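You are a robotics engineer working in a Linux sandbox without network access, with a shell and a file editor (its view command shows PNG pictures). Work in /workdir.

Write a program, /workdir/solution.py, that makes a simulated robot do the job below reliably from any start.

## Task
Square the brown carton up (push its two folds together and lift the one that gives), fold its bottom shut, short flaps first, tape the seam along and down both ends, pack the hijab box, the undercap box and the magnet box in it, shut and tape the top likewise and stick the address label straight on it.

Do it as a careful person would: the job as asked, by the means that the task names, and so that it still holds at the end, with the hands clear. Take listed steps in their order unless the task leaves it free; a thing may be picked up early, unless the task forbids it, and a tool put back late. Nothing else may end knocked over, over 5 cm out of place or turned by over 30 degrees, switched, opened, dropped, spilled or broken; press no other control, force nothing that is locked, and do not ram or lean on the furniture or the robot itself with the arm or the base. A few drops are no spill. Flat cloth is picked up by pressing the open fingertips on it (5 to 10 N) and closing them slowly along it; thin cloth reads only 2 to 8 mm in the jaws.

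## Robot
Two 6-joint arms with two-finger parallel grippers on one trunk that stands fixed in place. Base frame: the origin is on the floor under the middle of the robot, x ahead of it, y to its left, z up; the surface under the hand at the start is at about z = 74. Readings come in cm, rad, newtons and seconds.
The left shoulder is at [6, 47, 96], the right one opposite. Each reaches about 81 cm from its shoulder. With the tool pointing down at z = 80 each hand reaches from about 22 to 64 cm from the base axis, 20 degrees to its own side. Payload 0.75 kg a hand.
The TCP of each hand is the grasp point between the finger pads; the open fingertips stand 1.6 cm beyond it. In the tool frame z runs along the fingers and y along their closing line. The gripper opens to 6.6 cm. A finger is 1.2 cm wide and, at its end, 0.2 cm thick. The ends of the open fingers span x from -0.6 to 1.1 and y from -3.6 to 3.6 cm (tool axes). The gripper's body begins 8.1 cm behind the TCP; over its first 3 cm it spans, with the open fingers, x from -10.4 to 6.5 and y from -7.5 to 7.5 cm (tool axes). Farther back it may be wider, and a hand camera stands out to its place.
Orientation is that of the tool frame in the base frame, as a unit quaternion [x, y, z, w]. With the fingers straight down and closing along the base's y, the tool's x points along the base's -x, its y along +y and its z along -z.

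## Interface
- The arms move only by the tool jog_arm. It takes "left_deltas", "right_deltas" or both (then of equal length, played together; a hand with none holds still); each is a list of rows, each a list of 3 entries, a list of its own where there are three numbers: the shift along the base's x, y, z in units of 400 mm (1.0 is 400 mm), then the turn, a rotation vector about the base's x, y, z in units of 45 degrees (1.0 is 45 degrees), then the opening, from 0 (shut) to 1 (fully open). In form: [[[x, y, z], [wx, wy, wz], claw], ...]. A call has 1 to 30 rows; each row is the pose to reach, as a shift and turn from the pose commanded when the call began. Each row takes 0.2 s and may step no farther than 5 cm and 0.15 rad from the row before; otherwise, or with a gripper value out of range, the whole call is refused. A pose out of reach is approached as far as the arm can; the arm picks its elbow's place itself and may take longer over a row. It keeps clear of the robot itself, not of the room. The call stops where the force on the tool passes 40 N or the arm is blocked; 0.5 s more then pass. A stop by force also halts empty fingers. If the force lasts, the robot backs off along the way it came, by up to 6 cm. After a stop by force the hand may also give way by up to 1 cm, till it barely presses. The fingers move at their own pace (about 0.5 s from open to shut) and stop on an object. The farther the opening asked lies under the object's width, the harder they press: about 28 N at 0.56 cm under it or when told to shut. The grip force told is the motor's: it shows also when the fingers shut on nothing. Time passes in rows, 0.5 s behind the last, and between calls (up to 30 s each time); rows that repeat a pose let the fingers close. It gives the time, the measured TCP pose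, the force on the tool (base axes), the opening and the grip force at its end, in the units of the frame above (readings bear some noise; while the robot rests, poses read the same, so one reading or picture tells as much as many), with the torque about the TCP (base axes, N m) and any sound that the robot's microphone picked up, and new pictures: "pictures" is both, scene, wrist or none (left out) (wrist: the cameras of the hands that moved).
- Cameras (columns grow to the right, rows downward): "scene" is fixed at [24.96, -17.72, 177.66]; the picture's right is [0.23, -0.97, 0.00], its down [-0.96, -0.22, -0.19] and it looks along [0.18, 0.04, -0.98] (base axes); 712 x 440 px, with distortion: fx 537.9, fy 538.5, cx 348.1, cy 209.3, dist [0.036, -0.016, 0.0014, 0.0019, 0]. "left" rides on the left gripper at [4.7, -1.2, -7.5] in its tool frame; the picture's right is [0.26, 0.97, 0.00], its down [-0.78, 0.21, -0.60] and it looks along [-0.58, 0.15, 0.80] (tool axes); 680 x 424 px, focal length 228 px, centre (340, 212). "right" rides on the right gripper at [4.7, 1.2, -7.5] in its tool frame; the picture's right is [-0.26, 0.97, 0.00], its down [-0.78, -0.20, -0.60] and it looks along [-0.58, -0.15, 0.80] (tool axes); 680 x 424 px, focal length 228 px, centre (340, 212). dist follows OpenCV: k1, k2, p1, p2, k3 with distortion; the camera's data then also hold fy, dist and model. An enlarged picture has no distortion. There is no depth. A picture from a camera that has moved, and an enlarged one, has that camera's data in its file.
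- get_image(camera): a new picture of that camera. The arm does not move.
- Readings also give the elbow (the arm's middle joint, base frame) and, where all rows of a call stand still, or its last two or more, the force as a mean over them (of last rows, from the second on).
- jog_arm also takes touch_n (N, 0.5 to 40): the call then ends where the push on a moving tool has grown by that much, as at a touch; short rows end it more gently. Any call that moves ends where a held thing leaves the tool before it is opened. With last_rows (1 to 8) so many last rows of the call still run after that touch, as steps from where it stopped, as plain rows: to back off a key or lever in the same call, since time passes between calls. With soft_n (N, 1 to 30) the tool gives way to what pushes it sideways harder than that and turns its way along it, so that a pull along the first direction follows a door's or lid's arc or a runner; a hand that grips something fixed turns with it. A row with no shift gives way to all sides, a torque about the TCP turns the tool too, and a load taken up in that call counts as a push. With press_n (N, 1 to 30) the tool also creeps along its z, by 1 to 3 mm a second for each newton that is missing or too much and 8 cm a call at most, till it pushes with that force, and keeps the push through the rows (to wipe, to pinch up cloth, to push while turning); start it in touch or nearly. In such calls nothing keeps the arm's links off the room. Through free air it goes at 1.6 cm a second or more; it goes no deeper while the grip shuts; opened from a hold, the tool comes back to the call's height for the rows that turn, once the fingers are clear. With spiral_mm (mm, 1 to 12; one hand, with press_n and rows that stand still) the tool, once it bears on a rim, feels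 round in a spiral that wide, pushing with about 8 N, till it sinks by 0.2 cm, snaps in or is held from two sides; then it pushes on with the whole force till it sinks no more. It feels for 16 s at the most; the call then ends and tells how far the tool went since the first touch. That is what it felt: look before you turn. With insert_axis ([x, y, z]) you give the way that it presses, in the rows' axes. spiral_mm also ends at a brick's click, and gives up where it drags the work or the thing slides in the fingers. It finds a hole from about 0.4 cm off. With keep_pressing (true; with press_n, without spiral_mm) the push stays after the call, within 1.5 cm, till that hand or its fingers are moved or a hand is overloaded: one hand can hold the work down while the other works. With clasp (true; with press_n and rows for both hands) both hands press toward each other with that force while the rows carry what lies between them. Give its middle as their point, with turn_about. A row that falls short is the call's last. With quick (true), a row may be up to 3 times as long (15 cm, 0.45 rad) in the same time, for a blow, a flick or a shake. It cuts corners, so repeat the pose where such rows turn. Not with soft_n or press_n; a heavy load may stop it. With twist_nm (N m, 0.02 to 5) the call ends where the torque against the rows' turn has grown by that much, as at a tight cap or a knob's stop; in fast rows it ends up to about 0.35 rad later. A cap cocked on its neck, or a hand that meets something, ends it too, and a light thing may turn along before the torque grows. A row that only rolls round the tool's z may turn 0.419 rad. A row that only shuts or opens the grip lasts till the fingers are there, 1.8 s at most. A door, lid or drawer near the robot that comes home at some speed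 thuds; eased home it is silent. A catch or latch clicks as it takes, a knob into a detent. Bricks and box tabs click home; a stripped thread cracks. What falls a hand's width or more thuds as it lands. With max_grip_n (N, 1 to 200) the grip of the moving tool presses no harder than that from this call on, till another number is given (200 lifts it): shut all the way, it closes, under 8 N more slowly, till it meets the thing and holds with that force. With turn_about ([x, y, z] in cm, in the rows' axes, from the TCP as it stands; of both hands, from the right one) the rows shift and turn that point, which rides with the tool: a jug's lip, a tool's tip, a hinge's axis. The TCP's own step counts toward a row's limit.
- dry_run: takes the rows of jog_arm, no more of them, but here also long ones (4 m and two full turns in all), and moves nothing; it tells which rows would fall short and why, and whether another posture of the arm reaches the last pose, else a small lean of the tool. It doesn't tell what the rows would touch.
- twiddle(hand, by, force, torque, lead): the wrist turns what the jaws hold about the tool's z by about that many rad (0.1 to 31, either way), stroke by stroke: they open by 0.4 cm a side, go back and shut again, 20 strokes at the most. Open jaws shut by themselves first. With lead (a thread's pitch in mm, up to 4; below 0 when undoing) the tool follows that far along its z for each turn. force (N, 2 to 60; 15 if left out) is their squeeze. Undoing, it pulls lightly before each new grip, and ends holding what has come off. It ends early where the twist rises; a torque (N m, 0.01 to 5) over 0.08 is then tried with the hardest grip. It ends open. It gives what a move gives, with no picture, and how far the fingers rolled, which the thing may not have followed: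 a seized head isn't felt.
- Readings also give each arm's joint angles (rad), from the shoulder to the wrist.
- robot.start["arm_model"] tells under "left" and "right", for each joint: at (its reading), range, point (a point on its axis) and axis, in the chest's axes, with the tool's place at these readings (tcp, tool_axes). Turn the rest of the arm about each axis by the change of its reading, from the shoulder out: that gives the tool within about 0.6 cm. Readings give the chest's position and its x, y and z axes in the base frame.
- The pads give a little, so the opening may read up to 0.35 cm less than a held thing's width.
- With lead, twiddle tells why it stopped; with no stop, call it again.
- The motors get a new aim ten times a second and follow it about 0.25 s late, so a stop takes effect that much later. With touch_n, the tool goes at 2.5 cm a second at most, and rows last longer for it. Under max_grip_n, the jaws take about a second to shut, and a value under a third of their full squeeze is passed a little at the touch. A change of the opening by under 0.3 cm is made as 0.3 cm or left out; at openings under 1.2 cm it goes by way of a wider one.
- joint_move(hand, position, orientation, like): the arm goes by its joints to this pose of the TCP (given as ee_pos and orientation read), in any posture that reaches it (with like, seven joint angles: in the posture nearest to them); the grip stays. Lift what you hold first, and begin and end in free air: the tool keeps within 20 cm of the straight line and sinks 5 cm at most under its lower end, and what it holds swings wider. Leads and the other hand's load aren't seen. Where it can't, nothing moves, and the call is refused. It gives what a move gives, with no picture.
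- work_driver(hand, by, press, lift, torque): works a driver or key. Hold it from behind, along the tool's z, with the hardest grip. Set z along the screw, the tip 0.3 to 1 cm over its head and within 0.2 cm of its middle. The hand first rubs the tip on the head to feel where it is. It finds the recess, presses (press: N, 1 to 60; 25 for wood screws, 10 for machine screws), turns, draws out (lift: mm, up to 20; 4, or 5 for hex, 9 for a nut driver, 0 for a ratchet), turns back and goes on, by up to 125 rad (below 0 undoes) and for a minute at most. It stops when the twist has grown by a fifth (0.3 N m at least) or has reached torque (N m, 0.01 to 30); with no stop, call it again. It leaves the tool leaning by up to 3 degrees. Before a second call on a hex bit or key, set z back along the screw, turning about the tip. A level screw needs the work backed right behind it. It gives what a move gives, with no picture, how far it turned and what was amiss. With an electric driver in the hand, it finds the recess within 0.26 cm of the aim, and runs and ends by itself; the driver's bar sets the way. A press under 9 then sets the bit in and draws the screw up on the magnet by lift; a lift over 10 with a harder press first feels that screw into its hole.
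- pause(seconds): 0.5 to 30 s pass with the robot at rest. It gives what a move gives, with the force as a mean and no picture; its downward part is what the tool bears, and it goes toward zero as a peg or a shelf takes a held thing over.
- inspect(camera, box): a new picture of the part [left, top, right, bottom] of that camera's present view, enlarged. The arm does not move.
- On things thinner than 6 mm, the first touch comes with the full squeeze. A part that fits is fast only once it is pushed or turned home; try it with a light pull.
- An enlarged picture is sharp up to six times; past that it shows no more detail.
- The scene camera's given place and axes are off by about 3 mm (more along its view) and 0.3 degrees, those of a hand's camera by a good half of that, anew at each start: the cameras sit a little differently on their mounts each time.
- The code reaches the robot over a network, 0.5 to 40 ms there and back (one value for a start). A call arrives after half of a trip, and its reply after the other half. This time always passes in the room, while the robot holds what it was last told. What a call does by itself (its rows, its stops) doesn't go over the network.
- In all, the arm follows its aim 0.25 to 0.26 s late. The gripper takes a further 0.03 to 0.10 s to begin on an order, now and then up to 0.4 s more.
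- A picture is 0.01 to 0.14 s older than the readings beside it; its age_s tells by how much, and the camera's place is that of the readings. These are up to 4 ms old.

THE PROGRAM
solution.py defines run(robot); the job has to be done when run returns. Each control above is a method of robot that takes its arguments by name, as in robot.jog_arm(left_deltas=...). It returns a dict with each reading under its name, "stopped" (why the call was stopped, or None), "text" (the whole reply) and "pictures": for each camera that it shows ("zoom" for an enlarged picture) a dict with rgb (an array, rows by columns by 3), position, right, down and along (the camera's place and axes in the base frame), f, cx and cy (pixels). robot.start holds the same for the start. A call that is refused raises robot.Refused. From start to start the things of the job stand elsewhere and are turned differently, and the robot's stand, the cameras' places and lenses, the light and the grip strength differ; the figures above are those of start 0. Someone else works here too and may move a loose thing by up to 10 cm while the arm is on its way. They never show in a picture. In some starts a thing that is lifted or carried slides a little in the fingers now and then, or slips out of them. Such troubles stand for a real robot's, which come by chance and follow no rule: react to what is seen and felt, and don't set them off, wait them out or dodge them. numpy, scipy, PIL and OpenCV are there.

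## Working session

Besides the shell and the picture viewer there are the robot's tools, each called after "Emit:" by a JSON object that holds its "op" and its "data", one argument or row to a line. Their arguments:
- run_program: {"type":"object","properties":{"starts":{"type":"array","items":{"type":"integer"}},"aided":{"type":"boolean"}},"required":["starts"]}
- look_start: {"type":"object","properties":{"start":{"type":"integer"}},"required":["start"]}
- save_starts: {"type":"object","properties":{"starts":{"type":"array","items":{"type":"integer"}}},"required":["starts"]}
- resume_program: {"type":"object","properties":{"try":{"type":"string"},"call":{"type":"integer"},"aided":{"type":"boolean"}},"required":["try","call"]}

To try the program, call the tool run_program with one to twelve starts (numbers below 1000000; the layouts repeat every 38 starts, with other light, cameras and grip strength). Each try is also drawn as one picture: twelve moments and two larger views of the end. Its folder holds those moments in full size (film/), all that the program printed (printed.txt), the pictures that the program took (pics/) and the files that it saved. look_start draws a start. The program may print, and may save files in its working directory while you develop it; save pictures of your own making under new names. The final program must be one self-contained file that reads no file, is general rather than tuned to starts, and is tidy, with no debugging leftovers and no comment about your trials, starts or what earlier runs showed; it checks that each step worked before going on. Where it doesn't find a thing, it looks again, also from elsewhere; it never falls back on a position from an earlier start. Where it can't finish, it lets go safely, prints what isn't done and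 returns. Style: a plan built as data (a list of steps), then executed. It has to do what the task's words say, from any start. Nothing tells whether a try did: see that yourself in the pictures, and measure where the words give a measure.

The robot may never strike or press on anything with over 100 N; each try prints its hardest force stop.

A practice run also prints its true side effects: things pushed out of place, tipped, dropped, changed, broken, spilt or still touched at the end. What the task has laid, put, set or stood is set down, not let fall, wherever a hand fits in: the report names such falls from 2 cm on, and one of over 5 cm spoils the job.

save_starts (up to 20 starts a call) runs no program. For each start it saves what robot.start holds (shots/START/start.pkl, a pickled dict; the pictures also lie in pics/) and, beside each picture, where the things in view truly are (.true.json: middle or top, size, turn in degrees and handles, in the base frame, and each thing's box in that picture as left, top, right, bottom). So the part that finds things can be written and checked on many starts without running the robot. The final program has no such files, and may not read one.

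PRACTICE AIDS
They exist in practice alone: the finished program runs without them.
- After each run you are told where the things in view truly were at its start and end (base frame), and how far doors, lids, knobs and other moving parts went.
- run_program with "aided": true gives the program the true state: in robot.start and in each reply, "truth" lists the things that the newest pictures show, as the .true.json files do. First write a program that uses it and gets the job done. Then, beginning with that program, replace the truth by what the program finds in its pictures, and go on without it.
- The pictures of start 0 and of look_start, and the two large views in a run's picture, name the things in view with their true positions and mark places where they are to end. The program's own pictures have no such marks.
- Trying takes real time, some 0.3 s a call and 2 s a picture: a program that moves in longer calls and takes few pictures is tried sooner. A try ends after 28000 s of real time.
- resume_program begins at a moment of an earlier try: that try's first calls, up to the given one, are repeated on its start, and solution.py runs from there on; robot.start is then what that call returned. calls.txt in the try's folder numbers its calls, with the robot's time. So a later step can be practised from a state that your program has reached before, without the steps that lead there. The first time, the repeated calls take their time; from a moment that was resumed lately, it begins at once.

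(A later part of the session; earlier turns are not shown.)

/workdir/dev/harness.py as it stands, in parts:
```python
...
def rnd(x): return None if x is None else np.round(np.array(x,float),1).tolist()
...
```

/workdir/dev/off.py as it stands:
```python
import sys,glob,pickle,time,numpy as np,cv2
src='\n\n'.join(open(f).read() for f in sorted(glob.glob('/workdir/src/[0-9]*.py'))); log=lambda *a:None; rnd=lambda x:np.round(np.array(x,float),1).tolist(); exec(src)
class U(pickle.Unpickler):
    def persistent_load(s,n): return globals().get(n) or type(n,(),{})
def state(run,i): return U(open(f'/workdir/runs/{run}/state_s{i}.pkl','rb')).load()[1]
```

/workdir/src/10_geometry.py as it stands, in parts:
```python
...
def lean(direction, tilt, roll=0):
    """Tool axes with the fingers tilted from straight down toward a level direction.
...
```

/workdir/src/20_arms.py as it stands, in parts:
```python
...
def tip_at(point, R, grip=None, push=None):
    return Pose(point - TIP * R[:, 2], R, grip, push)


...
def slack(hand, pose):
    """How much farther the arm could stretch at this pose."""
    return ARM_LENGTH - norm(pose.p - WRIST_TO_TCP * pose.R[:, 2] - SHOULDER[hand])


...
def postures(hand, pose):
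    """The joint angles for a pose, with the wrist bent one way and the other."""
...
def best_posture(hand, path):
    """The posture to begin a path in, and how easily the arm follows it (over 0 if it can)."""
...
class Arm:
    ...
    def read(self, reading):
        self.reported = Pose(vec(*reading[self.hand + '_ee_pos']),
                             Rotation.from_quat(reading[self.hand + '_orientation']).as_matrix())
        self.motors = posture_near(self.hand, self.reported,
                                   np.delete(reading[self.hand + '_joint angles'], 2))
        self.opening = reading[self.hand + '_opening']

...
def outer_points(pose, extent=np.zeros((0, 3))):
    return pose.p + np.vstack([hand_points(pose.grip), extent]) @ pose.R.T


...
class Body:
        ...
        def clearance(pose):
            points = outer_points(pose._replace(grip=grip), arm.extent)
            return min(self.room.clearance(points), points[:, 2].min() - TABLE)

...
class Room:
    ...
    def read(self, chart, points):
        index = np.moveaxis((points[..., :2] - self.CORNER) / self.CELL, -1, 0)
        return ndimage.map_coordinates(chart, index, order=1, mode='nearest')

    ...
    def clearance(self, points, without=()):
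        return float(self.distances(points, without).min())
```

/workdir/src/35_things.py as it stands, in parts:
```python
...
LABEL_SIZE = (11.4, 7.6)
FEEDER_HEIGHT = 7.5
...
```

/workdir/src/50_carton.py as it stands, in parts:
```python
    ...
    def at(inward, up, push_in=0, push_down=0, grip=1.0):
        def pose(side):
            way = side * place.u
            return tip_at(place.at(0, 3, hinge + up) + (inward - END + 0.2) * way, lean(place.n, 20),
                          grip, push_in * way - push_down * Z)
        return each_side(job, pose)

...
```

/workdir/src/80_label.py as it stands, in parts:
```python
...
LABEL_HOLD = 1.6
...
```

```bash
cd /workdir; cat > dev/t106.py <<'E'
exec(open('/workdir/dev/off.py').read())
for run in ('190_start75','190_start113','190_start76'):
    job=state(run,18); label=job.label
    print(run,rnd(label),rnd(job.carton))
    def path(tilt, roll,swing=0):
        return [tip_at(label.at(along + LABEL_HOLD - LABEL_SIZE[0] / 2, 0, FEEDER_HEIGHT + up),
                       lean(label.u, tilt, roll), 0.5) for along, up in ((-5.5, 7), (-4, 0), (0, 0))]
    for tilt in (76,68,60,52,44):
      for roll in (-90,90):
        p=path(tilt,roll)
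        print('  ',tilt,roll,round(min(job.room.clearance(outer_points(pose), ['label', 'feeder']) for pose in p),1),round(best_posture('left',p)[1],2),rnd([slack('left',x) for x in p]),rnd(postures('left',p[-1])[0]),'| R',round(best_posture('right',p)[1],2))
E
python dev/t106.py; ls runs/190_start76/pics | grep png | sort -V | tail -12 | tr '\n' ' '
```

```text
190_start75 [55.1, 1.9, 19.3] [37.3, -15.6, -47.0]
   76 -90 -3.6 -0.28 [1.8, 1.0, 0.7] [1.1, 1.4, 0.5, -1.4, 1.4, -2.9] | R 0.2
   76 90 -3.6 -0.28 [1.8, 1.0, 0.7] [1.1, 1.4, 0.5, -1.4, 1.4, 0.3] | R 0.2
   68 -90 -3.4 -0.25 [1.8, 1.4, 1.0] [1.1, 1.3, 0.6, -1.2, 1.4, -2.9] | R 0.25
   68 90 -3.4 -0.25 [1.8, 1.4, 1.0] [1.1, 1.3, 0.6, -1.2, 1.4, 0.2] | R 0.25
   60 -90 -3.1 -0.24 [1.6, 1.5, 1.1] [1.1, 1.3, 0.6, -1.1, 1.3, -3.0] | R 0.29
   60 90 -3.1 -0.24 [1.6, 1.5, 1.1] [1.1, 1.3, 0.6, -1.1, 1.3, 0.2] | R 0.29
   52 -90 -2.2 -0.26 [1.3, 1.5, 0.9] [1.1, 1.2, 0.5, -0.9, 1.3, -3.1] | R 0.3
   52 90 -2.2 -0.26 [1.3, 1.5, 0.9] [1.1, 1.2, 0.5, -0.9, 1.3, 0.0] | R 0.3
   44 -90 -1.2 -0.3 [0.9, 1.2, 0.5] [1.0, 1.2, 0.5, -0.8, 1.3, 3.1] | R 0.3
   44 90 -1.2 -0.3 [0.9, 1.2, 0.5] [1.0, 1.2, 0.5, -0.8, 1.3, -0.1] | R 0.3
190_start113 [54.8, 2.2, 19.0] [37.2, -15.9, -46.4]
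   76 -90 -2.9 -0.22 [2.3, 1.6, 1.3] [1.1, 1.3, 0.6, -1.4, 1.4, -2.8] | R 0.2
   76 90 -2.9 -0.22 [2.3, 1.6, 1.3] [1.1, 1.3, 0.6, -1.4, 1.4, 0.3] | R 0.2
   68 -90 -2.7 -0.2 [2.3, 1.9, 1.5] [1.1, 1.3, 0.6, -1.2, 1.3, -2.9] | R 0.25
   68 90 -2.7 -0.2 [2.3, 1.9, 1.5] [1.1, 1.3, 0.6, -1.2, 1.3, 0.3] | R 0.25
   60 -90 -2.6 -0.19 [2.2, 2.0, 1.6] [1.1, 1.2, 0.7, -1.1, 1.3, -3.0] | R 0.29
   60 90 -2.6 -0.19 [2.2, 2.0, 1.6] [1.1, 1.2, 0.7, -1.1, 1.3, 0.2] | R 0.29
   52 -90 -1.8 -0.21 [1.9, 2.0, 1.4] [1.1, 1.2, 0.6, -0.9, 1.3, -3.1] | R 0.3
   52 90 -1.8 -0.21 [1.9, 2.0, 1.4] [1.1, 1.2, 0.6, -0.9, 1.3, 0.1] | R 0.3
   44 -90 -1.2 -0.25 [1.4, 1.7, 1.0] [1.0, 1.2, 0.6, -0.8, 1.3, 3.1] | R 0.29
   44 90 -1.2 -0.25 [1.4, 1.7, 1.0] [1.0, 1.2, 0.6, -0.8, 1.3, -0.0] | R 0.29
190_start76 [56.4, 13.0, -35.4] [36.9, -15.9, -47.1]
   76 -90 0.0 0.42 [30.3, 27.5, 23.7] [0.6, 0.7, 2.0, 3.1, 0.9, -1.6] | R -2.48
   76 90 0.0 0.42 [30.3, 27.5, 23.7] [0.6, 0.7, 2.0, 3.1, 0.9, 1.6] | R -2.48
   68 -90 0.7 0.47 [29.4, 27.3, 23.4] [0.6, 0.6, 2.0, 3.1, 0.7, -1.5] | R -2.44
   68 90 0.7 0.47 [29.4, 27.3, 23.4] [0.6, 0.6, 2.0, 3.1, 0.7, 1.6] | R -2.44
   60 -90 1.4 0.21 [28.0, 26.4, 22.4] [0.6, 0.6, 2.0, 3.1, 0.5, -1.5] | R -2.41
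   60 90 1.4 0.21 [28.0, 26.4, 22.4] [0.6, 0.6, 2.0, 3.1, 0.5, 1.6] | R -2.41
   52 -90 3.0 -0.03 [26.0, 24.9, 20.9] [0.6, 0.6, 1.9, 3.0, 0.2, -1.5] | R -2.38
   52 90 3.0 -0.03 [26.0, 24.9, 20.9] [0.6, 0.6, 1.9, 3.0, 0.2, 1.7] | R -2.38
   44 -90 4.1 -0.15 [23.5, 22.9, 18.9] [0.6, 0.5, 1.8, 1.4, 0.0, 0.2] | R -2.35
   44 90 4.1 -0.15 [23.5, 22.9, 18.9] [0.6, 0.5, 1.8, 1.4, 0.0, -3.0] | R -2.35
770_zoom.png 772_scene.png 778_scene.png 790_zoom.png 795_scene.png 798_zoom.png 804_zoom.png 809_scene.png 812_zoom.png 818_zoom.png 823_scene.png 826_zoom.png 
```

```bash
cd /workdir; ls; wc -l src/*.py; ls runs 2>/dev/null | tail -5
```

```text
build.py
dev
endpics
gl
gt
lg
pics
runs
shots
sm
solution.py
src
src_bak1
src_bak10
src_bak11
src_bak12
src_bak13
src_bak14
src_bak2
src_bak3
src_bak4
src_bak5
src_bak6
src_bak7
src_bak8
src_bak9
start0
v
   119 src/10_geometry.py
   479 src/20_arms.py
   295 src/30_sight.py
   172 src/35_things.py
   298 src/40_job.py
   584 src/50_carton.py
   383 src/60_tape.py
   199 src/70_parking.py
   238 src/75_boxes.py
   126 src/80_label.py
    78 src/90_plan.py
  2971 total
190_start62
190_start75
190_start76
190_start90
190_start92
```

```bash
cd /workdir; cat src/80_label.py src/90_plan.py
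```

```text
# --------------------------------------------------------------------------------------------
# The label
# --------------------------------------------------------------------------------------------

LABEL_HOLD = 1.6
LABEL_SPOT = (-0.5, 2.7)
RUBBING_FORCE = 8

# Where the label's far end hangs, from the fingertips that hold it.
LABEL_DROOP = vec(6.6, 0, -6.0)


def fit_label(view, guess, up, reach):
    place, score = Edges(view, WHITE).fit(label_face(up), guess, reach, 4 * reach)
    return place if score > 0.35 else None


def take_label(job):
    """Pinches the label's free end and peels it off its feeder."""
    body, arm = job.body, job.left
    find_label(job)
    label = job.label

    def path(tilt, roll):
        return [tip_at(label.at(along + LABEL_HOLD - LABEL_SIZE[0] / 2, 0, FEEDER_HEIGHT + up),
                       lean(label.u, tilt, roll), 0.5) for along, up in ((-5.5, 7), (-4, 0), (0, 0))]

    paths = [path(tilt, roll) for tilt in (68, 60, 52) for roll in (-90, 90)]
    roomy = [poses for poses in paths if min(
        job.room.clearance(outer_points(pose), ['label', 'feeder']) for pose in poses) > 0.8]
    above, before, pinch = easiest('left', roomy or paths[-2:])
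    body.reach(arm, above, before, pinch)
    body.go(arm, before)
    body.settle(arm)
    seen = fit_label(job.look(), label, FEEDER_HEIGHT, 2)
    if not seen or not seen.near(label, 1.2, 5):
        body.go(arm, above)
        raise Trouble('the label is no longer where it was')
    body.go(arm, pinch, speed=1)
    body.settle(arm)
    body.go(arm, Pose(grip=0), hold=5, max_grip_n=200)
    arm.carry(TIP * Z, 0.0, ZERO, (label.axes @ LABEL_DROOP @ pinch.R)[None])
    job.held = 'label'
    body.go(arm, *(Pose(pinch.p + along * label.u + up * Z) for along, up in ((0, 1.5), (-2.6, 5), (-9.6, 12))),
            speed=1)


def hanging_label(view, tip, yaw):
    """The place of the far end of the label that hangs from the fingertips, or None."""
    end, back = vec(0, LABEL_SIZE[1] / 2, tip[2] - TABLE + LABEL_DROOP[2]), vec(-1, 0, 1)
    corners = [end * (1, side, 1) for side in (1, -1)]
    edges = [np.array(corners)] + [np.array([corner, corner + back]) for corner in corners]
    place, score = Edges(view, WHITE).fit(edges, Place(*tip[:2], yaw).shifted(LABEL_DROOP[0]), 3.5, 20)
    return place if score > 0.5 else None


def dab(job, arm, pose):
    """Lifts the fingertips and presses them down on a spot."""
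    job.body.go(arm, Pose(arm.goal.p * (1, 1, 0) + (pose.p[2] + 1.5) * Z, push=ZERO),
                moved(pose, 1.5 * Z), speed=2)
    for _ in range(3):
        job.body.go(arm, pose._replace(push=-RUBBING_FORCE * Z), speed=1)
        deep = arm.lag()[2]
        pose = moved(pose, -deep * Z)
        if abs(deep) < 0.25:
            break


def stick_label(job):
    """Lays the label on the carton, pins its far end, lets go and presses it down all over."""
    body, left, right, top = job.body, job.left, job.right, job.rim + 0.2
    spot = job.carton.shifted(*LABEL_SPOT)

    def holding(place, along, up, grip=0):
        return tip_at(place.at(along, 0, top + up), lean(place.u, 68, -90), grip)

    def pressing(along, grip, up=0.0):
        return tip_at(spot.at(along, 0, top + up), lean(-spot.u, 25), grip)

    hand = spot
    job.stand_clear(spot.world(grid((-END, END), (-SIDE, SIDE), top, 3).reshape(-1, 3)), [right])
    body.reach(left, holding(hand, -1, 12), holding(hand, -3, 1.6))
    confirm_carton(job)
    for _ in range(3):
        body.go(left, holding(hand, -1, 8.5), speed=2)
        body.settle(left)
        end = hanging_label(job.zoom(spot.at(up=top), 13), left.place(), hand.yaw)
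        if not end:
            raise Trouble('the label does not hang from the fingers')
        log('   hanging', rnd(spot.local(end.at())), round(end.yaw - spot.yaw, 1))
        askew, aside = wrap(end.yaw - spot.yaw), spot.local(end.at())[1]
        if abs(askew) < 1.2 and abs(aside) < 0.4:
            break
        hand = hand.shifted(0, (LABEL_DROOP[0] - 1) * sin_cos(askew)[0] - aside)._replace(yaw=hand.yaw - askew)
    body.go(left, *(holding(hand, along, up) for along, up in ((-1, 6.5), (-2, 4.5), (-2.7, 2.8), (-3, 1.6))),
            speed=1)
    body.reach(right, pressing(4.6, 0.5, 8), pressing(-4.8, 0.5))
    body.go(right, pressing(4.6, 0.5, 3))
    body.settle(right)
    dab(job, right, pressing(4.6, 0.5))
    left.empty()
    job.held = None
    body.go(left, Pose(grip=0.15), hold=2)
    body.go(left, holding(hand, -7, 1.6, 0.15), holding(hand, -13, 4, 0.15), holding(hand, -15, 12, 0.15), speed=1)
    for grip, sense in ((0.3, -1), (0.9, 1)):
        for along in sense * np.linspace(-4.8, 4.8, 5):
            dab(job, right, pressing(along, grip))
    body.go(right, Pose(push=ZERO), pressing(4.8, 0.9, 10))


def label_carton(job):
    if job.held:
        find_carton(job)
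    else:
        shift_carton(job, taping_place(job), 5, 8)
        take_label(job)
    stick_label(job)


def check_label(job):
    find_carton(job)
    spot = job.carton.shifted(*LABEL_SPOT)
    label = job.find('label', lambda view: fit_label(view, spot, job.rim + 0.2, 4), spot.at(up=job.rim), 13)
    log('   label', rnd(job.carton.local(label.at())), round(label.yaw - spot.yaw, 1))
    if not label.near(spot, 3, 5):
        raise Trouble('the label is not straight')
# --------------------------------------------------------------------------------------------
# The plan
# --------------------------------------------------------------------------------------------

Step = namedtuple('Step', 'what action tries', defaults=(4,))

PLAN = [
    Step('find the things', survey, 2),
    Step('move the boxes out of the way', make_room, 6),
    Step('square the carton up', square_up),
    Step('stand the carton bottom up', stand_bottom_up),
    Step('fold the short bottom flaps', fold_short_flaps),
    Step('fold the long bottom flaps', fold_long_flaps),
    Step('tape the bottom', tape_seam),
    Step('see that the tape gun is back', tidy_gun_away, 2),
    Step('see that the boxes are out of the way', keep_room),
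    Step('turn the carton over', turn_over),
    Step('spread the long top flaps', spread_long_flaps),
    *(Step(f'pack the {box.name}', partial(pack, box=box)) for box in BOXES),
    Step('fold the short top flaps', fold_short_flaps),
    Step('fold the long top flaps', fold_long_flaps),
    Step('tape the top', tape_seam),
    Step('see that the tape gun is back', tidy_gun_away, 2),
    Step('stick the label on', label_carton),
    Step('see that the label is straight', check_label, 2),
]


def back_off(job):
    """Takes the low hands off whatever they touch: back along the fingers, and then up."""
    low = {arm: arm.pose._replace(push=ZERO) for arm in job.body.arms if arm.place()[2] < TABLE + 27}
    if low:
        for up, speed in ((1.5, 1.5), (13.5, 2.5)):
            job.body.move([{arm: within_reach(arm.hand, moved(pose, up * Z - 3 * pose.R[:, 2]), 6)
                            for arm, pose in low.items()}], speed=speed, may_stop=True)


def put_things_down(job):
    """Puts the tape gun or a box that a hand still holds back where it was taken from."""
    if job.gun_hold and holds_gun(job):
        put_gun_back(job)
    job.right.empty()
    job.gun_hold = None
    if job.held not in (None, 'label'):
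        if holds_box(job, job.held.box):
            set_box_down(job, job.held.origin)
        else:
            let_go(job)
    if job.held is None:
        job.left.empty()


def attempt(job, action):
    """Runs an action. Gives what went wrong, or None."""
    try:
        action(job)
    except (Trouble, job.robot.Refused) as trouble:
        return str(trouble)
    return None


def carry_out(job, step):
    for _ in range(step.tries):
        trouble = attempt(job, step.action)
        if trouble is None:
            return True
        print(f'Trying to {step.what}: {trouble}.')
        for remedy in (back_off, put_things_down):
            attempt(job, remedy)
    return False


def run(robot):
    job, undone = Job(robot), list(PLAN)
    while undone and carry_out(job, undone[0]):
        undone.pop(0)
    attempt(job, Job.stand_clear)
    print('Not done: ' + '; '.join(step.what for step in undone) + '.' if undone else 'All done.')
```

```bash
cd /workdir; cp -r src src_bak15; cat src/10_geometry.py src/20_arms.py
```

```text
"""Makes up a carton, packs three boxes in it, tapes it shut and labels it.

The job is the list PLAN at the end of this file. Lengths are in cm, forces in newtons, and
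angles in degrees except for joint angles. Everything is in the robot's base frame.
"""
import copy
import itertools
import math
import re
from collections import namedtuple
from functools import partial

import cv2
import numpy as np
from scipy import ndimage, optimize, spatial
from scipy.spatial.transform import Rotation

# --------------------------------------------------------------------------------------------
# Geometry
# --------------------------------------------------------------------------------------------

X, Y, Z = np.eye(3)
ZERO = np.zeros(3)
TABLE = 74.0


class Trouble(Exception):
    """A step did not go as planned."""


def vec(*values):
    return np.array(values, float)


def norm(v):
    return float(np.linalg.norm(v))


def unit(v):
    return np.asarray(v, float) / norm(v)


def sin_cos(degrees):
    return math.sin(math.radians(degrees)), math.cos(math.radians(degrees))


def heading(degrees):
    sin, cos = sin_cos(degrees)
    return vec(cos, sin, 0)


def bearing(v):
    return math.degrees(math.atan2(v[1], v[0]))


def wrap(angle, period=360):
    return (angle + period / 2) % period - period / 2


def matrix(rotation_vector):
    return Rotation.from_rotvec(rotation_vector).as_matrix()


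def rotvec(R):
    return Rotation.from_matrix(R).as_rotvec()


def turn(axis, degrees):
    return matrix(unit(axis) * math.radians(degrees))


def lean(direction, tilt, roll=0):
    """Tool axes with the fingers tilted from straight down toward a level direction.

    Without roll the fingers close across that direction and the camera hangs below them.
    """
    sin, cos = sin_cos(tilt)
    z, y = sin * direction - cos * Z, np.cross(Z, direction)
    return np.column_stack([np.cross(y, z), y, z]) @ turn(Z, roll)


class Place(namedtuple('Place', 'x y yaw')):
    """Where a thing stands on the table. Its length lies along u, and n points across it."""

    @property
    def u(self):
        return heading(self.yaw)

    @property
    def n(self):
        return heading(self.yaw + 90)

    @property
    def axes(self):
        return np.column_stack([self.u, self.n, Z])

    def at(self, along=0.0, across=0.0, up=0.0):
        return vec(self.x, self.y, TABLE) + self.axes @ (along, across, up)

    def world(self, points):
        return self.at() + np.asarray(points) @ self.axes.T

    def local(self, points):
        return (np.asarray(points) - self.at()) @ self.axes

    def shifted(self, along=0.0, across=0.0):
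        return Place(*self.at(along, across)[:2], self.yaw)

    def both_ways(self):
        return [self, self._replace(yaw=wrap(self.yaw + 180))]

    def toward(self, other, share):
        return Place(*(a + (b - a) * share for a, b in zip(self, other)))

    def near(self, other, distance, angle, period=180):
        return (norm(self.at() - other.at()) <= distance
                and abs(wrap(self.yaw - other.yaw, period)) <= angle)


# --------------------------------------------------------------------------------------------
# The arms
# --------------------------------------------------------------------------------------------

TIP = 1.6
OPENING = 6.6
SHOULDER = {'left': vec(6, 47, 96), 'right': vec(6, -47, 96)}
MIRROR = {'left': -1, 'right': 1}
UPPER_ARM, FOREARM, WRIST_TO_TCP = vec(6, 0, 30), 30.0, 20.0
ARM_LENGTH = norm(UPPER_ARM) + FOREARM
JOINT_LOW = vec(-3.05, -1.81, 0.035, -3.05, -1.83, -3.05)
JOINT_HIGH = vec(3.05, 1.22, 3.10, 3.05, 2.19, 3.05)
WRIST_BEND = 4
FOLDED = vec(0.1, -0.35, 2.0)
RAISED = vec(-0.35, 1.3)

# The joints are soft: their stiffness (N cm/rad), how far friction and gravity leave them behind
# their command (rad), and how uncertain the torques are that follow from this (N cm).
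STIFFNESS = vec(6000, 26500, 22700, 1200, 4000, 1000)
DRAG = vec(2.2, 10, 6, 3.5, 4, 3) / 1000
SAG = vec(0.5, -6, -3.5, 0, 0, 0) / 1000
TORQUE_NOISE = vec(15, 250, 140, 6, 15, 5)

# A pose of the TCP, the opening (0 to 1) and the force to exert there. None keeps what was.
Pose = namedtuple('Pose', 'p R grip push', defaults=(None,) * 4)


def tip_at(point, R, grip=None, push=None):
    return Pose(point - TIP * R[:, 2], R, grip, push)


def moved(pose, shift):
    return pose._replace(p=pose.p + shift)


def about_z(angle):
    sin, cos = math.sin(angle), math.cos(angle)
    return np.array([[cos, -sin, 0], [sin, cos, 0], [0, 0, 1]])


def about_y(angle):
    sin, cos = math.sin(angle), math.cos(angle)
    return np.array([[cos, 0, sin], [0, 1, 0], [-sin, 0, cos]])


def chain(hand, q):
    """The TCP's pose at these joint angles, with each joint's axis and a point on it."""
    side, shoulder = MIRROR[hand], SHOULDER[hand]
    base = about_z(side * q[0])
    elbow = shoulder + base @ about_y(q[1]) @ UPPER_ARM
    forearm = base @ about_y(q[1] + q[2])
    wrist = elbow + FOREARM * forearm[:, 2]
    rolled = forearm @ about_z(side * q[3])
    R = rolled @ about_y(q[4]) @ about_z(side * q[5])
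    axes = [side * Z, base[:, 1], base[:, 1], side * forearm[:, 2], rolled[:, 1], side * R[:, 2]]
    points = [shoulder, shoulder, elbow, wrist, wrist, wrist]
    return Pose(wrist + WRIST_TO_TCP * R[:, 2], R), np.array(axes), np.array(points)


def jacobian(hand, q, point=ZERO):
    """How a point of the tool (tool axes) moves and turns with the joints."""
    pose, axes, points = chain(hand, q)
    return np.vstack([np.cross(axes, pose.p + pose.R @ point - points).T, axes.T])


def slack(hand, pose):
    """How much farther the arm could stretch at this pose."""
    return ARM_LENGTH - norm(pose.p - WRIST_TO_TCP * pose.R[:, 2] - SHOULDER[hand])


def within_reach(hand, pose, spare):
    """The pose, drawn toward the shoulder if the arm could not stretch that much farther."""
    inward = unit(SHOULDER[hand] - pose.p + WRIST_TO_TCP * pose.R[:, 2])
    return moved(pose, max(0.0, spare - slack(hand, pose)) * inward)


def postures(hand, pose):
    """The joint angles for a pose, with the wrist bent one way and the other."""
    wrist = pose.p - WRIST_TO_TCP * pose.R[:, 2] - SHOULDER[hand]
    upper, crook = norm(UPPER_ARM), math.atan2(UPPER_ARM[0], UPPER_ARM[2])
    swing, side = math.atan2(wrist[1], wrist[0]), MIRROR[hand]
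    bend = math.acos(min(1.0, (wrist @ wrist - upper ** 2 - FOREARM ** 2) / (2 * upper * FOREARM)))
    lift = (math.atan2(norm(wrist[:2]), wrist[2]) - crook
            - math.atan2(FOREARM * math.sin(bend), upper + FOREARM * math.cos(bend)))
    M = (about_z(swing) @ about_y(lift + bend + crook)).T @ pose.R
    roll, spin = math.atan2(M[1, 2], M[0, 2]), math.atan2(M[2, 1], -M[2, 0])
    pitch = math.acos(min(1.0, max(-1.0, M[2, 2])))
    return [vec(side * swing, lift, bend + crook, side * wrap(roll + half, math.tau), sign * pitch,
                side * wrap(spin + half, math.tau)) for sign, half in ((1, 0), (-1, math.pi))]


def posture_near(hand, pose, near):
    options = postures(hand, pose)
    for q in options:
        q[3::2] = near[3::2] + wrap(q[3::2] - near[3::2], math.tau)
    return min(options, key=lambda q: np.abs(q - near).sum())


def blend(a, b, share):
    R = matrix(share * rotvec(b.R @ a.R.T)) @ a.R
    push = None if a.push is None or b.push is None else a.push + share * (b.push - a.push)
    return Pose(a.p + share * (b.p - a.p), R, b.grip, push)


def steps_between(a, b, length, angle):
    return max(1, math.ceil(max(norm(b.p - a.p) / length, norm(rotvec(b.R @ a.R.T)) / angle) - 1e-6))


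def best_posture(hand, path):
    """The posture to begin a path in, and how easily the arm follows it (over 0 if it can)."""
    poses = [path[0]]
    for a, b in zip(path, path[1:]):
        count = steps_between(a, b, 6, 0.2)
        poses += [blend(a, b, (i + 1) / count) for i in range(count)]
    reach = (min(slack(hand, pose) for pose in poses) - 3.5) / 10
    options = []
    for first in postures(hand, path[0]):
        Q = np.array(list(itertools.accumulate(poses, lambda q, pose: posture_near(hand, pose, q),
                                               initial=first)))
        margin = min((Q - JOINT_LOW).min(), (JOINT_HIGH - Q).min(),
                     (Q[:, WRIST_BEND] * np.sign(first[WRIST_BEND])).min() - 0.1) - 0.08
        options.append((min(margin, 0.4) - 0.04 * np.abs(Q[:, 3]).mean(), margin, first))
    _, margin, first = max(options, key=lambda option: option[0])
    return first, min(reach, margin)


class Arm:
    """One arm: where it is meant to be, what it is told, and where it is."""

    def __init__(self, hand, reading):
        self.hand, self.offsets = hand, np.zeros(6)
        self.empty()
        self.relax()
        self.read(reading)
        self.restart(min(1.0, self.opening / OPENING))

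    def empty(self):
        self.carry(TIP * Z, 0.0, ZERO, np.zeros((0, 3)))

    def carry(self, point, weight, centre, extent):
        """Notes the held thing: where it works, its weight and centre, and its outer points."""
        self.point, self.weight, self.centre, self.extent = point, weight, centre, extent

    def read(self, reading):
        self.reported = Pose(vec(*reading[self.hand + '_ee_pos']),
                             Rotation.from_quat(reading[self.hand + '_orientation']).as_matrix())
        self.motors = posture_near(self.hand, self.reported,
                                   np.delete(reading[self.hand + '_joint angles'], 2))
        self.opening = reading[self.hand + '_opening']

    @property
    def joints(self):
        return self.motors + self.offsets

    @property
    def pose(self):
        return chain(self.hand, self.joints)[0]

    def restart(self, grip):
        """Takes the measured pose as the commanded one, which is roughly so after a stop."""
        self.told, self.goal = self.reported, self.pose._replace(grip=grip, push=ZERO)
        self.q, self.drag, self.told_exactly = self.joints, np.zeros(6), False

    def relax(self):
        """Forgets the corrections that were made to the commands."""
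        self.bias, self.trim = SAG, np.zeros(6)

    def _holding_torque(self, q):
        return self.weight * jacobian(self.hand, q, self.centre)[2]

    def aim(self, goal):
        """The command that brings the soft arm to a goal and makes it push there."""
        q = posture_near(self.hand, goal, self.q)
        self.drag = np.clip(self.drag + (q - self.q) / 0.003, -1, 1)
        self.q, self.goal = q, goal
        torque = goal.push @ jacobian(self.hand, q, self.point)[:3] + self._holding_torque(q)
        lead = DRAG * (1 + self.weight / 12) * self.drag + self.bias + torque / STIFFNESS
        motors = chain(self.hand, q - self.offsets)[0]
        lead = self.trim + jacobian(self.hand, q - self.offsets) @ lead
        return within_reach(self.hand, Pose(motors.p + lead[:3], matrix(lead[3:]) @ motors.R, goal.grip), 2)

    def at(self, place, R, grip=None, push=None):
        """The pose that puts the working point at a place."""
        return Pose(place - R @ self.point, R, grip, push)

    def place(self):
        """Where the working point is."""
        return self.pose.p + self.pose.R @ self.point

    def lag(self):
        """How far the working point is short of its goal."""
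        return self.goal.p + self.goal.R @ self.point - self.place()

    def correct(self):
        """Takes up what the arm falls short by in free air."""
        shift = np.clip(self.goal.p - self.pose.p, -1.5, 1.5)
        twist = np.clip(rotvec(self.goal.R @ self.pose.R.T), -0.06, 0.06)
        self.trim = self.trim + 0.8 * np.r_[shift, twist]

    def force(self, free=None):
        """The force on the working point, from how far the joints yield.

        free is a direction in which the force is known to be small.
        """
        q, told = self.joints, posture_near(self.hand, self.told, self.motors)
        yielded = self.motors - told + SAG + DRAG * self.drag
        torque = (STIFFNESS * yielded + self._holding_torque(q)) / TORQUE_NOISE
        lever = jacobian(self.hand, q, self.point)[:3].T / TORQUE_NOISE[:, None]
        if free is not None:
            lever, torque = np.vstack([lever, free / 1.5]), np.r_[torque, 0]
        return np.linalg.lstsq(lever, torque, rcond=None)[0]

    def give(self, direction):
        """How far the working point yields to one newton."""
        lever = direction @ jacobian(self.hand, self.q, self.point)[:3]
        return float((lever ** 2 / STIFFNESS).sum())


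def hand_points(grip):
    """Points on the outside of a hand (tool axes): fingers, rail, camera, bracket and wrist."""
    half = grip * OPENING / 2
    points = [(x * (0.6 + 0.34 * back), y * min(half + 0.2 + 0.5 * back, 6.5), TIP - back)
              for back in (0, 1.2, 2.5, 4, 6.5) for x in (-1, 0, 1) for y in (-1, 1)]
    points += [(x, y, z) for x in (-2, 2) for y in (-7.5, -4, 0, 4, 7.5) for z in (-8.1, -11.1)]
    points += [(x, y, z) for x in (-10.4, -7) for y in (-2.2, 0, 2.2) for z in (-8.1, -10, -12)]
    points += [(6.5, y, z) for y in (-2.5, 0, 2.5) for z in (-6.8, -9.5)]
    points += [(x, y, z) for x in (-3.5, 3.5) for y in (-3.5, 3.5) for z in (-15, -19, -23)]
    return np.array(points, float)


def outer_points(pose, extent=np.zeros((0, 3))):
    return pose.p + np.vstack([hand_points(pose.grip), extent]) @ pose.R.T


def sweep(hand, start, end, lift):
    """Poses along a straight line of the joints, with the arm raised in between."""
    shares = np.linspace(0, 1, 8 + math.ceil(np.abs(end - start).sum() / 0.02))[:, None]
    line = start + shares * (end - start)
    line[:, 1:3] += lift * np.clip(5 * np.minimum(shares, 1 - shares), 0, 1) * (RAISED - line[:, 1:3])
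    poses = [chain(hand, q)[0] for q in line]
    kept = poses[:1]
    for pose, following in zip(poses[1:], poses[2:]):
        if steps_between(kept[-1], following, 4.4, 0.135) > 1:
            kept.append(pose)
    return kept[1:] + poses[-1:]


class Body:
    """Both arms, moved together."""

    def __init__(self, robot, room):
        self.robot, self.room = robot, room
        self.left, self.right = self.arms = Arm('left', robot.start), Arm('right', robot.start)
        self.heard = ''

    def _take(self, reading):
        self.heard += ''.join(line for line in reading['text'].splitlines() if line.startswith('heard'))
        for arm in self.arms:
            arm.read(reading)

    def _jog(self, commands, goals, options):
        """Plays the commands for these goals. Gives the goals to go on with, and why they stopped."""
        rows = {arm.hand + '_deltas': [[((c.p - arm.told.p) / 40).tolist(),
                                        (rotvec(c.R @ arm.told.R.T) / (math.pi / 4)).tolist(),
                                        float(np.clip(c.grip, 0, 1))] for c in path]
                for arm, path in commands.items()}
        reading = self.robot.jog_arm(**rows, **options)
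        self._take(reading)
        for arm, path in commands.items():
            arm.told = path[-1]
        if reading['stopped']:
            for arm in self.arms:
                arm.restart(arm.goal.grip)
            lost = re.search(r'row (\d+) \((\w+) hand\): the held thing left', reading['stopped'])
            if lost and not len(getattr(self, lost[2]).extent):
                # The open fingers have only come off something that they touched.
                return goals[int(lost[1]) - 1:], None
            return [], reading['stopped']
        short = re.search(r'out of reach.*?row (\d+)(?:.*?short by ([\d.]+) cm and ([\d.]+) rad)?', reading['text'])
        if not short:
            return [], None
        for arm, goal in goals[int(short[1]) - 1].items():
            arm.told, arm.told_exactly = arm.aim(goal._replace(p=arm.pose.p, R=arm.pose.R)), False
        slight = short[2] and float(short[2]) < 1 and float(short[3]) < 0.08
        return goals[int(short[1]):], None if slight else 'a pose was out of reach'

    def move(self, waypoints, speed=4.0, spin=0.12, hold=0, may_stop=False, **options):
        """Follows straight lines through waypoints, each a pose for every arm that moves.

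        speed and spin are cm and rad to a row. Tells whether the arms got to the end.
        """
        arms = list(waypoints[0])
        last, goals = {arm: arm.goal for arm in arms}, []
        for waypoint in waypoints:
            full = {arm: Pose(*(old if new is None else new
                                for old, new in zip(last[arm], waypoint[arm]))) for arm in arms}
            count = max(max(steps_between(last[arm], full[arm], speed, spin),
                            math.ceil(norm(full[arm].push - last[arm].push) / 2.5)) for arm in arms)
            goals += [{arm: blend(last[arm], full[arm], (i + 1) / count) for arm in arms}
                      for i in range(count)]
            last = full
        goals += [last] * hold
        self.heard = ''
        while goals:
            commands, rows = {arm: [arm.told] for arm in arms}, []
            while goals and len(rows) < 25 and all(
                    norm(rotvec(goals[0][arm].R @ arm.told.R.T)) < 2.7 for arm in arms):
                aims = {arm: arm.aim(goal) for arm, goal in goals[0].items()}
                count = max(steps_between(commands[arm][-1], aims[arm], 4.9, 0.148) for arm in arms)
                rows += [goals.pop(0)] * count
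                for arm, path in commands.items():
                    path += [blend(path[-1], aims[arm], (i + 1) / count) for i in range(count)]
            left_over, why = self._jog({arm: path[1:] for arm, path in commands.items()}, rows, options)
            if why and may_stop:
                return False
            if why:
                raise Trouble(f'the arm stopped ({why})')
            goals = left_over + goals
        return True

    def go(self, arm, *poses, **options):
        return self.move([{arm: pose} for pose in poses], **options)

    def shift(self, arm, by, **options):
        return self.go(arm, Pose(arm.goal.p + by), **options)

    def wait(self, seconds):
        self._take(self.robot.pause(seconds=seconds))

    def settle(self, *arms, times=1):
        """Brings arms that are in free air onto their goals."""
        for _ in range(times):
            for arm in arms:
                arm.correct()
            self.move([{arm: Pose() for arm in arms}])
        for arm in arms:
            arm.correct()

    def touch_down(self, arms, depth, step):
        """Lowers the hands step by step, each until it bears on something."""
        for _ in range(round(depth / step)):
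            free = [arm for arm in arms if arm.lag()[2] > -0.38]
            if free:
                self.move([{arm: Pose(arm.goal.p - step * Z) for arm in free}])

    def level(self, arm, tolerance=0.06):
        """Works the arm through its friction to just the height of its goal."""
        for _ in range(8):
            short = arm.goal.p[2] - arm.pose.p[2]
            if abs(short) < tolerance:
                return
            change = np.r_[np.linalg.solve(jacobian(arm.hand, arm.q)[:3, :3], short * Z), ZERO]
            reverses = (change * arm.drag < 0) & (np.abs(change) > 0.001)
            arm.drag = np.where(reverses, np.sign(change) / 2, arm.drag)
            arm.bias = arm.bias + change
            self.go(arm, Pose())

    def set_joints(self, arm, motors):
        """Commands the joints themselves, after which the commanded pose is known exactly."""
        pose = chain(arm.hand, motors)[0]
        reading = self.robot.joint_move(hand=arm.hand, position=pose.p.tolist(),
                                        orientation=Rotation.from_matrix(pose.R).as_quat().tolist(),
                                        like=np.insert(motors, 2, 0).tolist())
        self._take(reading)
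        arm.restart(arm.goal.grip)
        if reading['stopped']:
            raise Trouble(f"the arm stopped ({reading['stopped']})")
        arm.told, arm.told_exactly = pose, True

    def flip_wrist(self, arm):
        """Bends a nearly straight wrist over to its other side, which jogging cannot do."""
        motors = arm.q - arm.offsets
        motors[WRIST_BEND] *= -1
        self.set_joints(arm, motors)

    def _route(self, arm, end, grip):
        """The lowest sweep to a posture that keeps the hand and its load clear of the room."""
        def clearance(pose):
            points = outer_points(pose._replace(grip=grip), arm.extent)
            return min(self.room.clearance(points), points[:, 2].min() - TABLE)

        wanted = np.clip(0.8 * min(clearance(arm.goal), clearance(chain(arm.hand, end)[0])), 1, 3)
        routes = []
        for lift in (0, 0.15, 0.3, 0.5, 0.8):
            poses = sweep(arm.hand, arm.q, end, lift)
            lacking = sum(max(0.0, wanted - clearance(pose)) for pose in poses)
            routes.append((lacking + lift, poses))
            if not lacking:
                break
        return [pose._replace(grip=grip, push=ZERO) for pose in min(routes, key=lambda r: r[0])[1]]

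    def _sweep(self, ends, grips):
        routes = {arm: self._route(arm, end, grips[arm]) for arm, end in ends.items()}
        for arm in ends:
            arm.relax()
        self.move([{arm: route[min(i, len(route) - 1)] for arm, route in routes.items()}
                   for i in range(max(map(len, routes.values())))], speed=4.5, spin=0.14)

    def travel(self, waypoints):
        """Swings the arms through free air to the first waypoint, in postures that suit them all."""
        ends, grips, folded = {}, {}, {}
        for arm, first in waypoints[0].items():
            ends[arm], ease = best_posture(arm.hand, [waypoint[arm] for waypoint in waypoints])
            if ease < -0.2:
                raise Trouble(f'the {arm.hand} arm cannot reach that')
            grips[arm] = arm.goal.grip if first.grip is None else first.grip
            bend = arm.q[WRIST_BEND]
            if bend * ends[arm][WRIST_BEND] < 0:
                rolls = ends[arm] if bend > 0 else arm.q
                folded[arm] = np.r_[FOLDED, rolls[3], 0.3 * np.sign(bend), rolls[5]]
        if folded:
            self._sweep(folded, grips)
        for arm in folded:
            self.flip_wrist(arm)
        self._sweep(ends, grips)
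        for arm, end in ends.items():
            if np.abs(arm.joints - end).max() > 0.5:
                raise Trouble(f'the {arm.hand} arm took another posture')
            if not arm.told_exactly:
                goal = arm.goal
                self.set_joints(arm, arm.motors + SAG)
                self.go(arm, goal)
            arm.correct()

    def reach(self, arm, *poses):
        self.travel([{arm: pose} for pose in poses])


Block = namedtuple('Block', 'place length width height')


def block_distance(block, points):
    local = block.place.local(points)
    beyond = np.stack([np.abs(local[..., 0]) - block.length / 2,
                       np.abs(local[..., 1]) - block.width / 2, local[..., 2] - block.height], -1)
    return np.linalg.norm(np.maximum(beyond, 0), axis=-1) + np.minimum(beyond.max(axis=-1), 0)


class Room:
    """What stands in the hands' way: known things as blocks, and other clutter as maps."""

    CORNER, CELLS, CELL = vec(15, -85), (150, 300), 0.5
    LOW, TALL = 4.5, 30.0
    UNSEEN = {'unseen near': Block(Place(55, 0, 0), 60, 180, 9.5),
              'unseen far': Block(Place(75, 0, 0), 28, 180, TALL)}

    def __init__(self):
        self.blocks = {'platform': Block(Place(0, 0, 0), 42, 140, 10.5), **self.UNSEEN}
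        self.edge = 25.0
        self.clutter, self.free = {}, np.zeros(self.CELLS)

    def cells(self):
        index = np.moveaxis(np.indices(self.CELLS), 0, -1)
        return np.dstack([self.CORNER + self.CELL * index, np.full(self.CELLS, TABLE)])

    def chart(self, low, tall, free):
        """Takes the cells that hold low or tall clutter, and those that are free."""
        self.clutter = {height: self.CELL * np.maximum(ndimage.distance_transform_edt(~mask) - 0.8, 0)
                        for height, mask in ((self.LOW, low), (self.TALL, tall)) if mask.any()}
        self.free = self.CELL * ndimage.distance_transform_edt(free)

    def read(self, chart, points):
        index = np.moveaxis((points[..., :2] - self.CORNER) / self.CELL, -1, 0)
        return ndimage.map_coordinates(chart, index, order=1, mode='nearest')

    def elbow_room(self, points):
        """How far points lie inside the free part of the table."""
        return self.read(self.free, points)

    def distances(self, points, without=()):
        """How far points are from everything on the table but the things named."""
        found = [np.hypot(self.read(chart, points), np.maximum(points[..., 2] - TABLE - height, 0))
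                 for height, chart in self.clutter.items()]
        found += [block_distance(block, points) for name, block in self.blocks.items()
                  if name not in without]
        return np.min(found, axis=0)

    def clearance(self, points, without=()):
        return float(self.distances(points, without).min())
```

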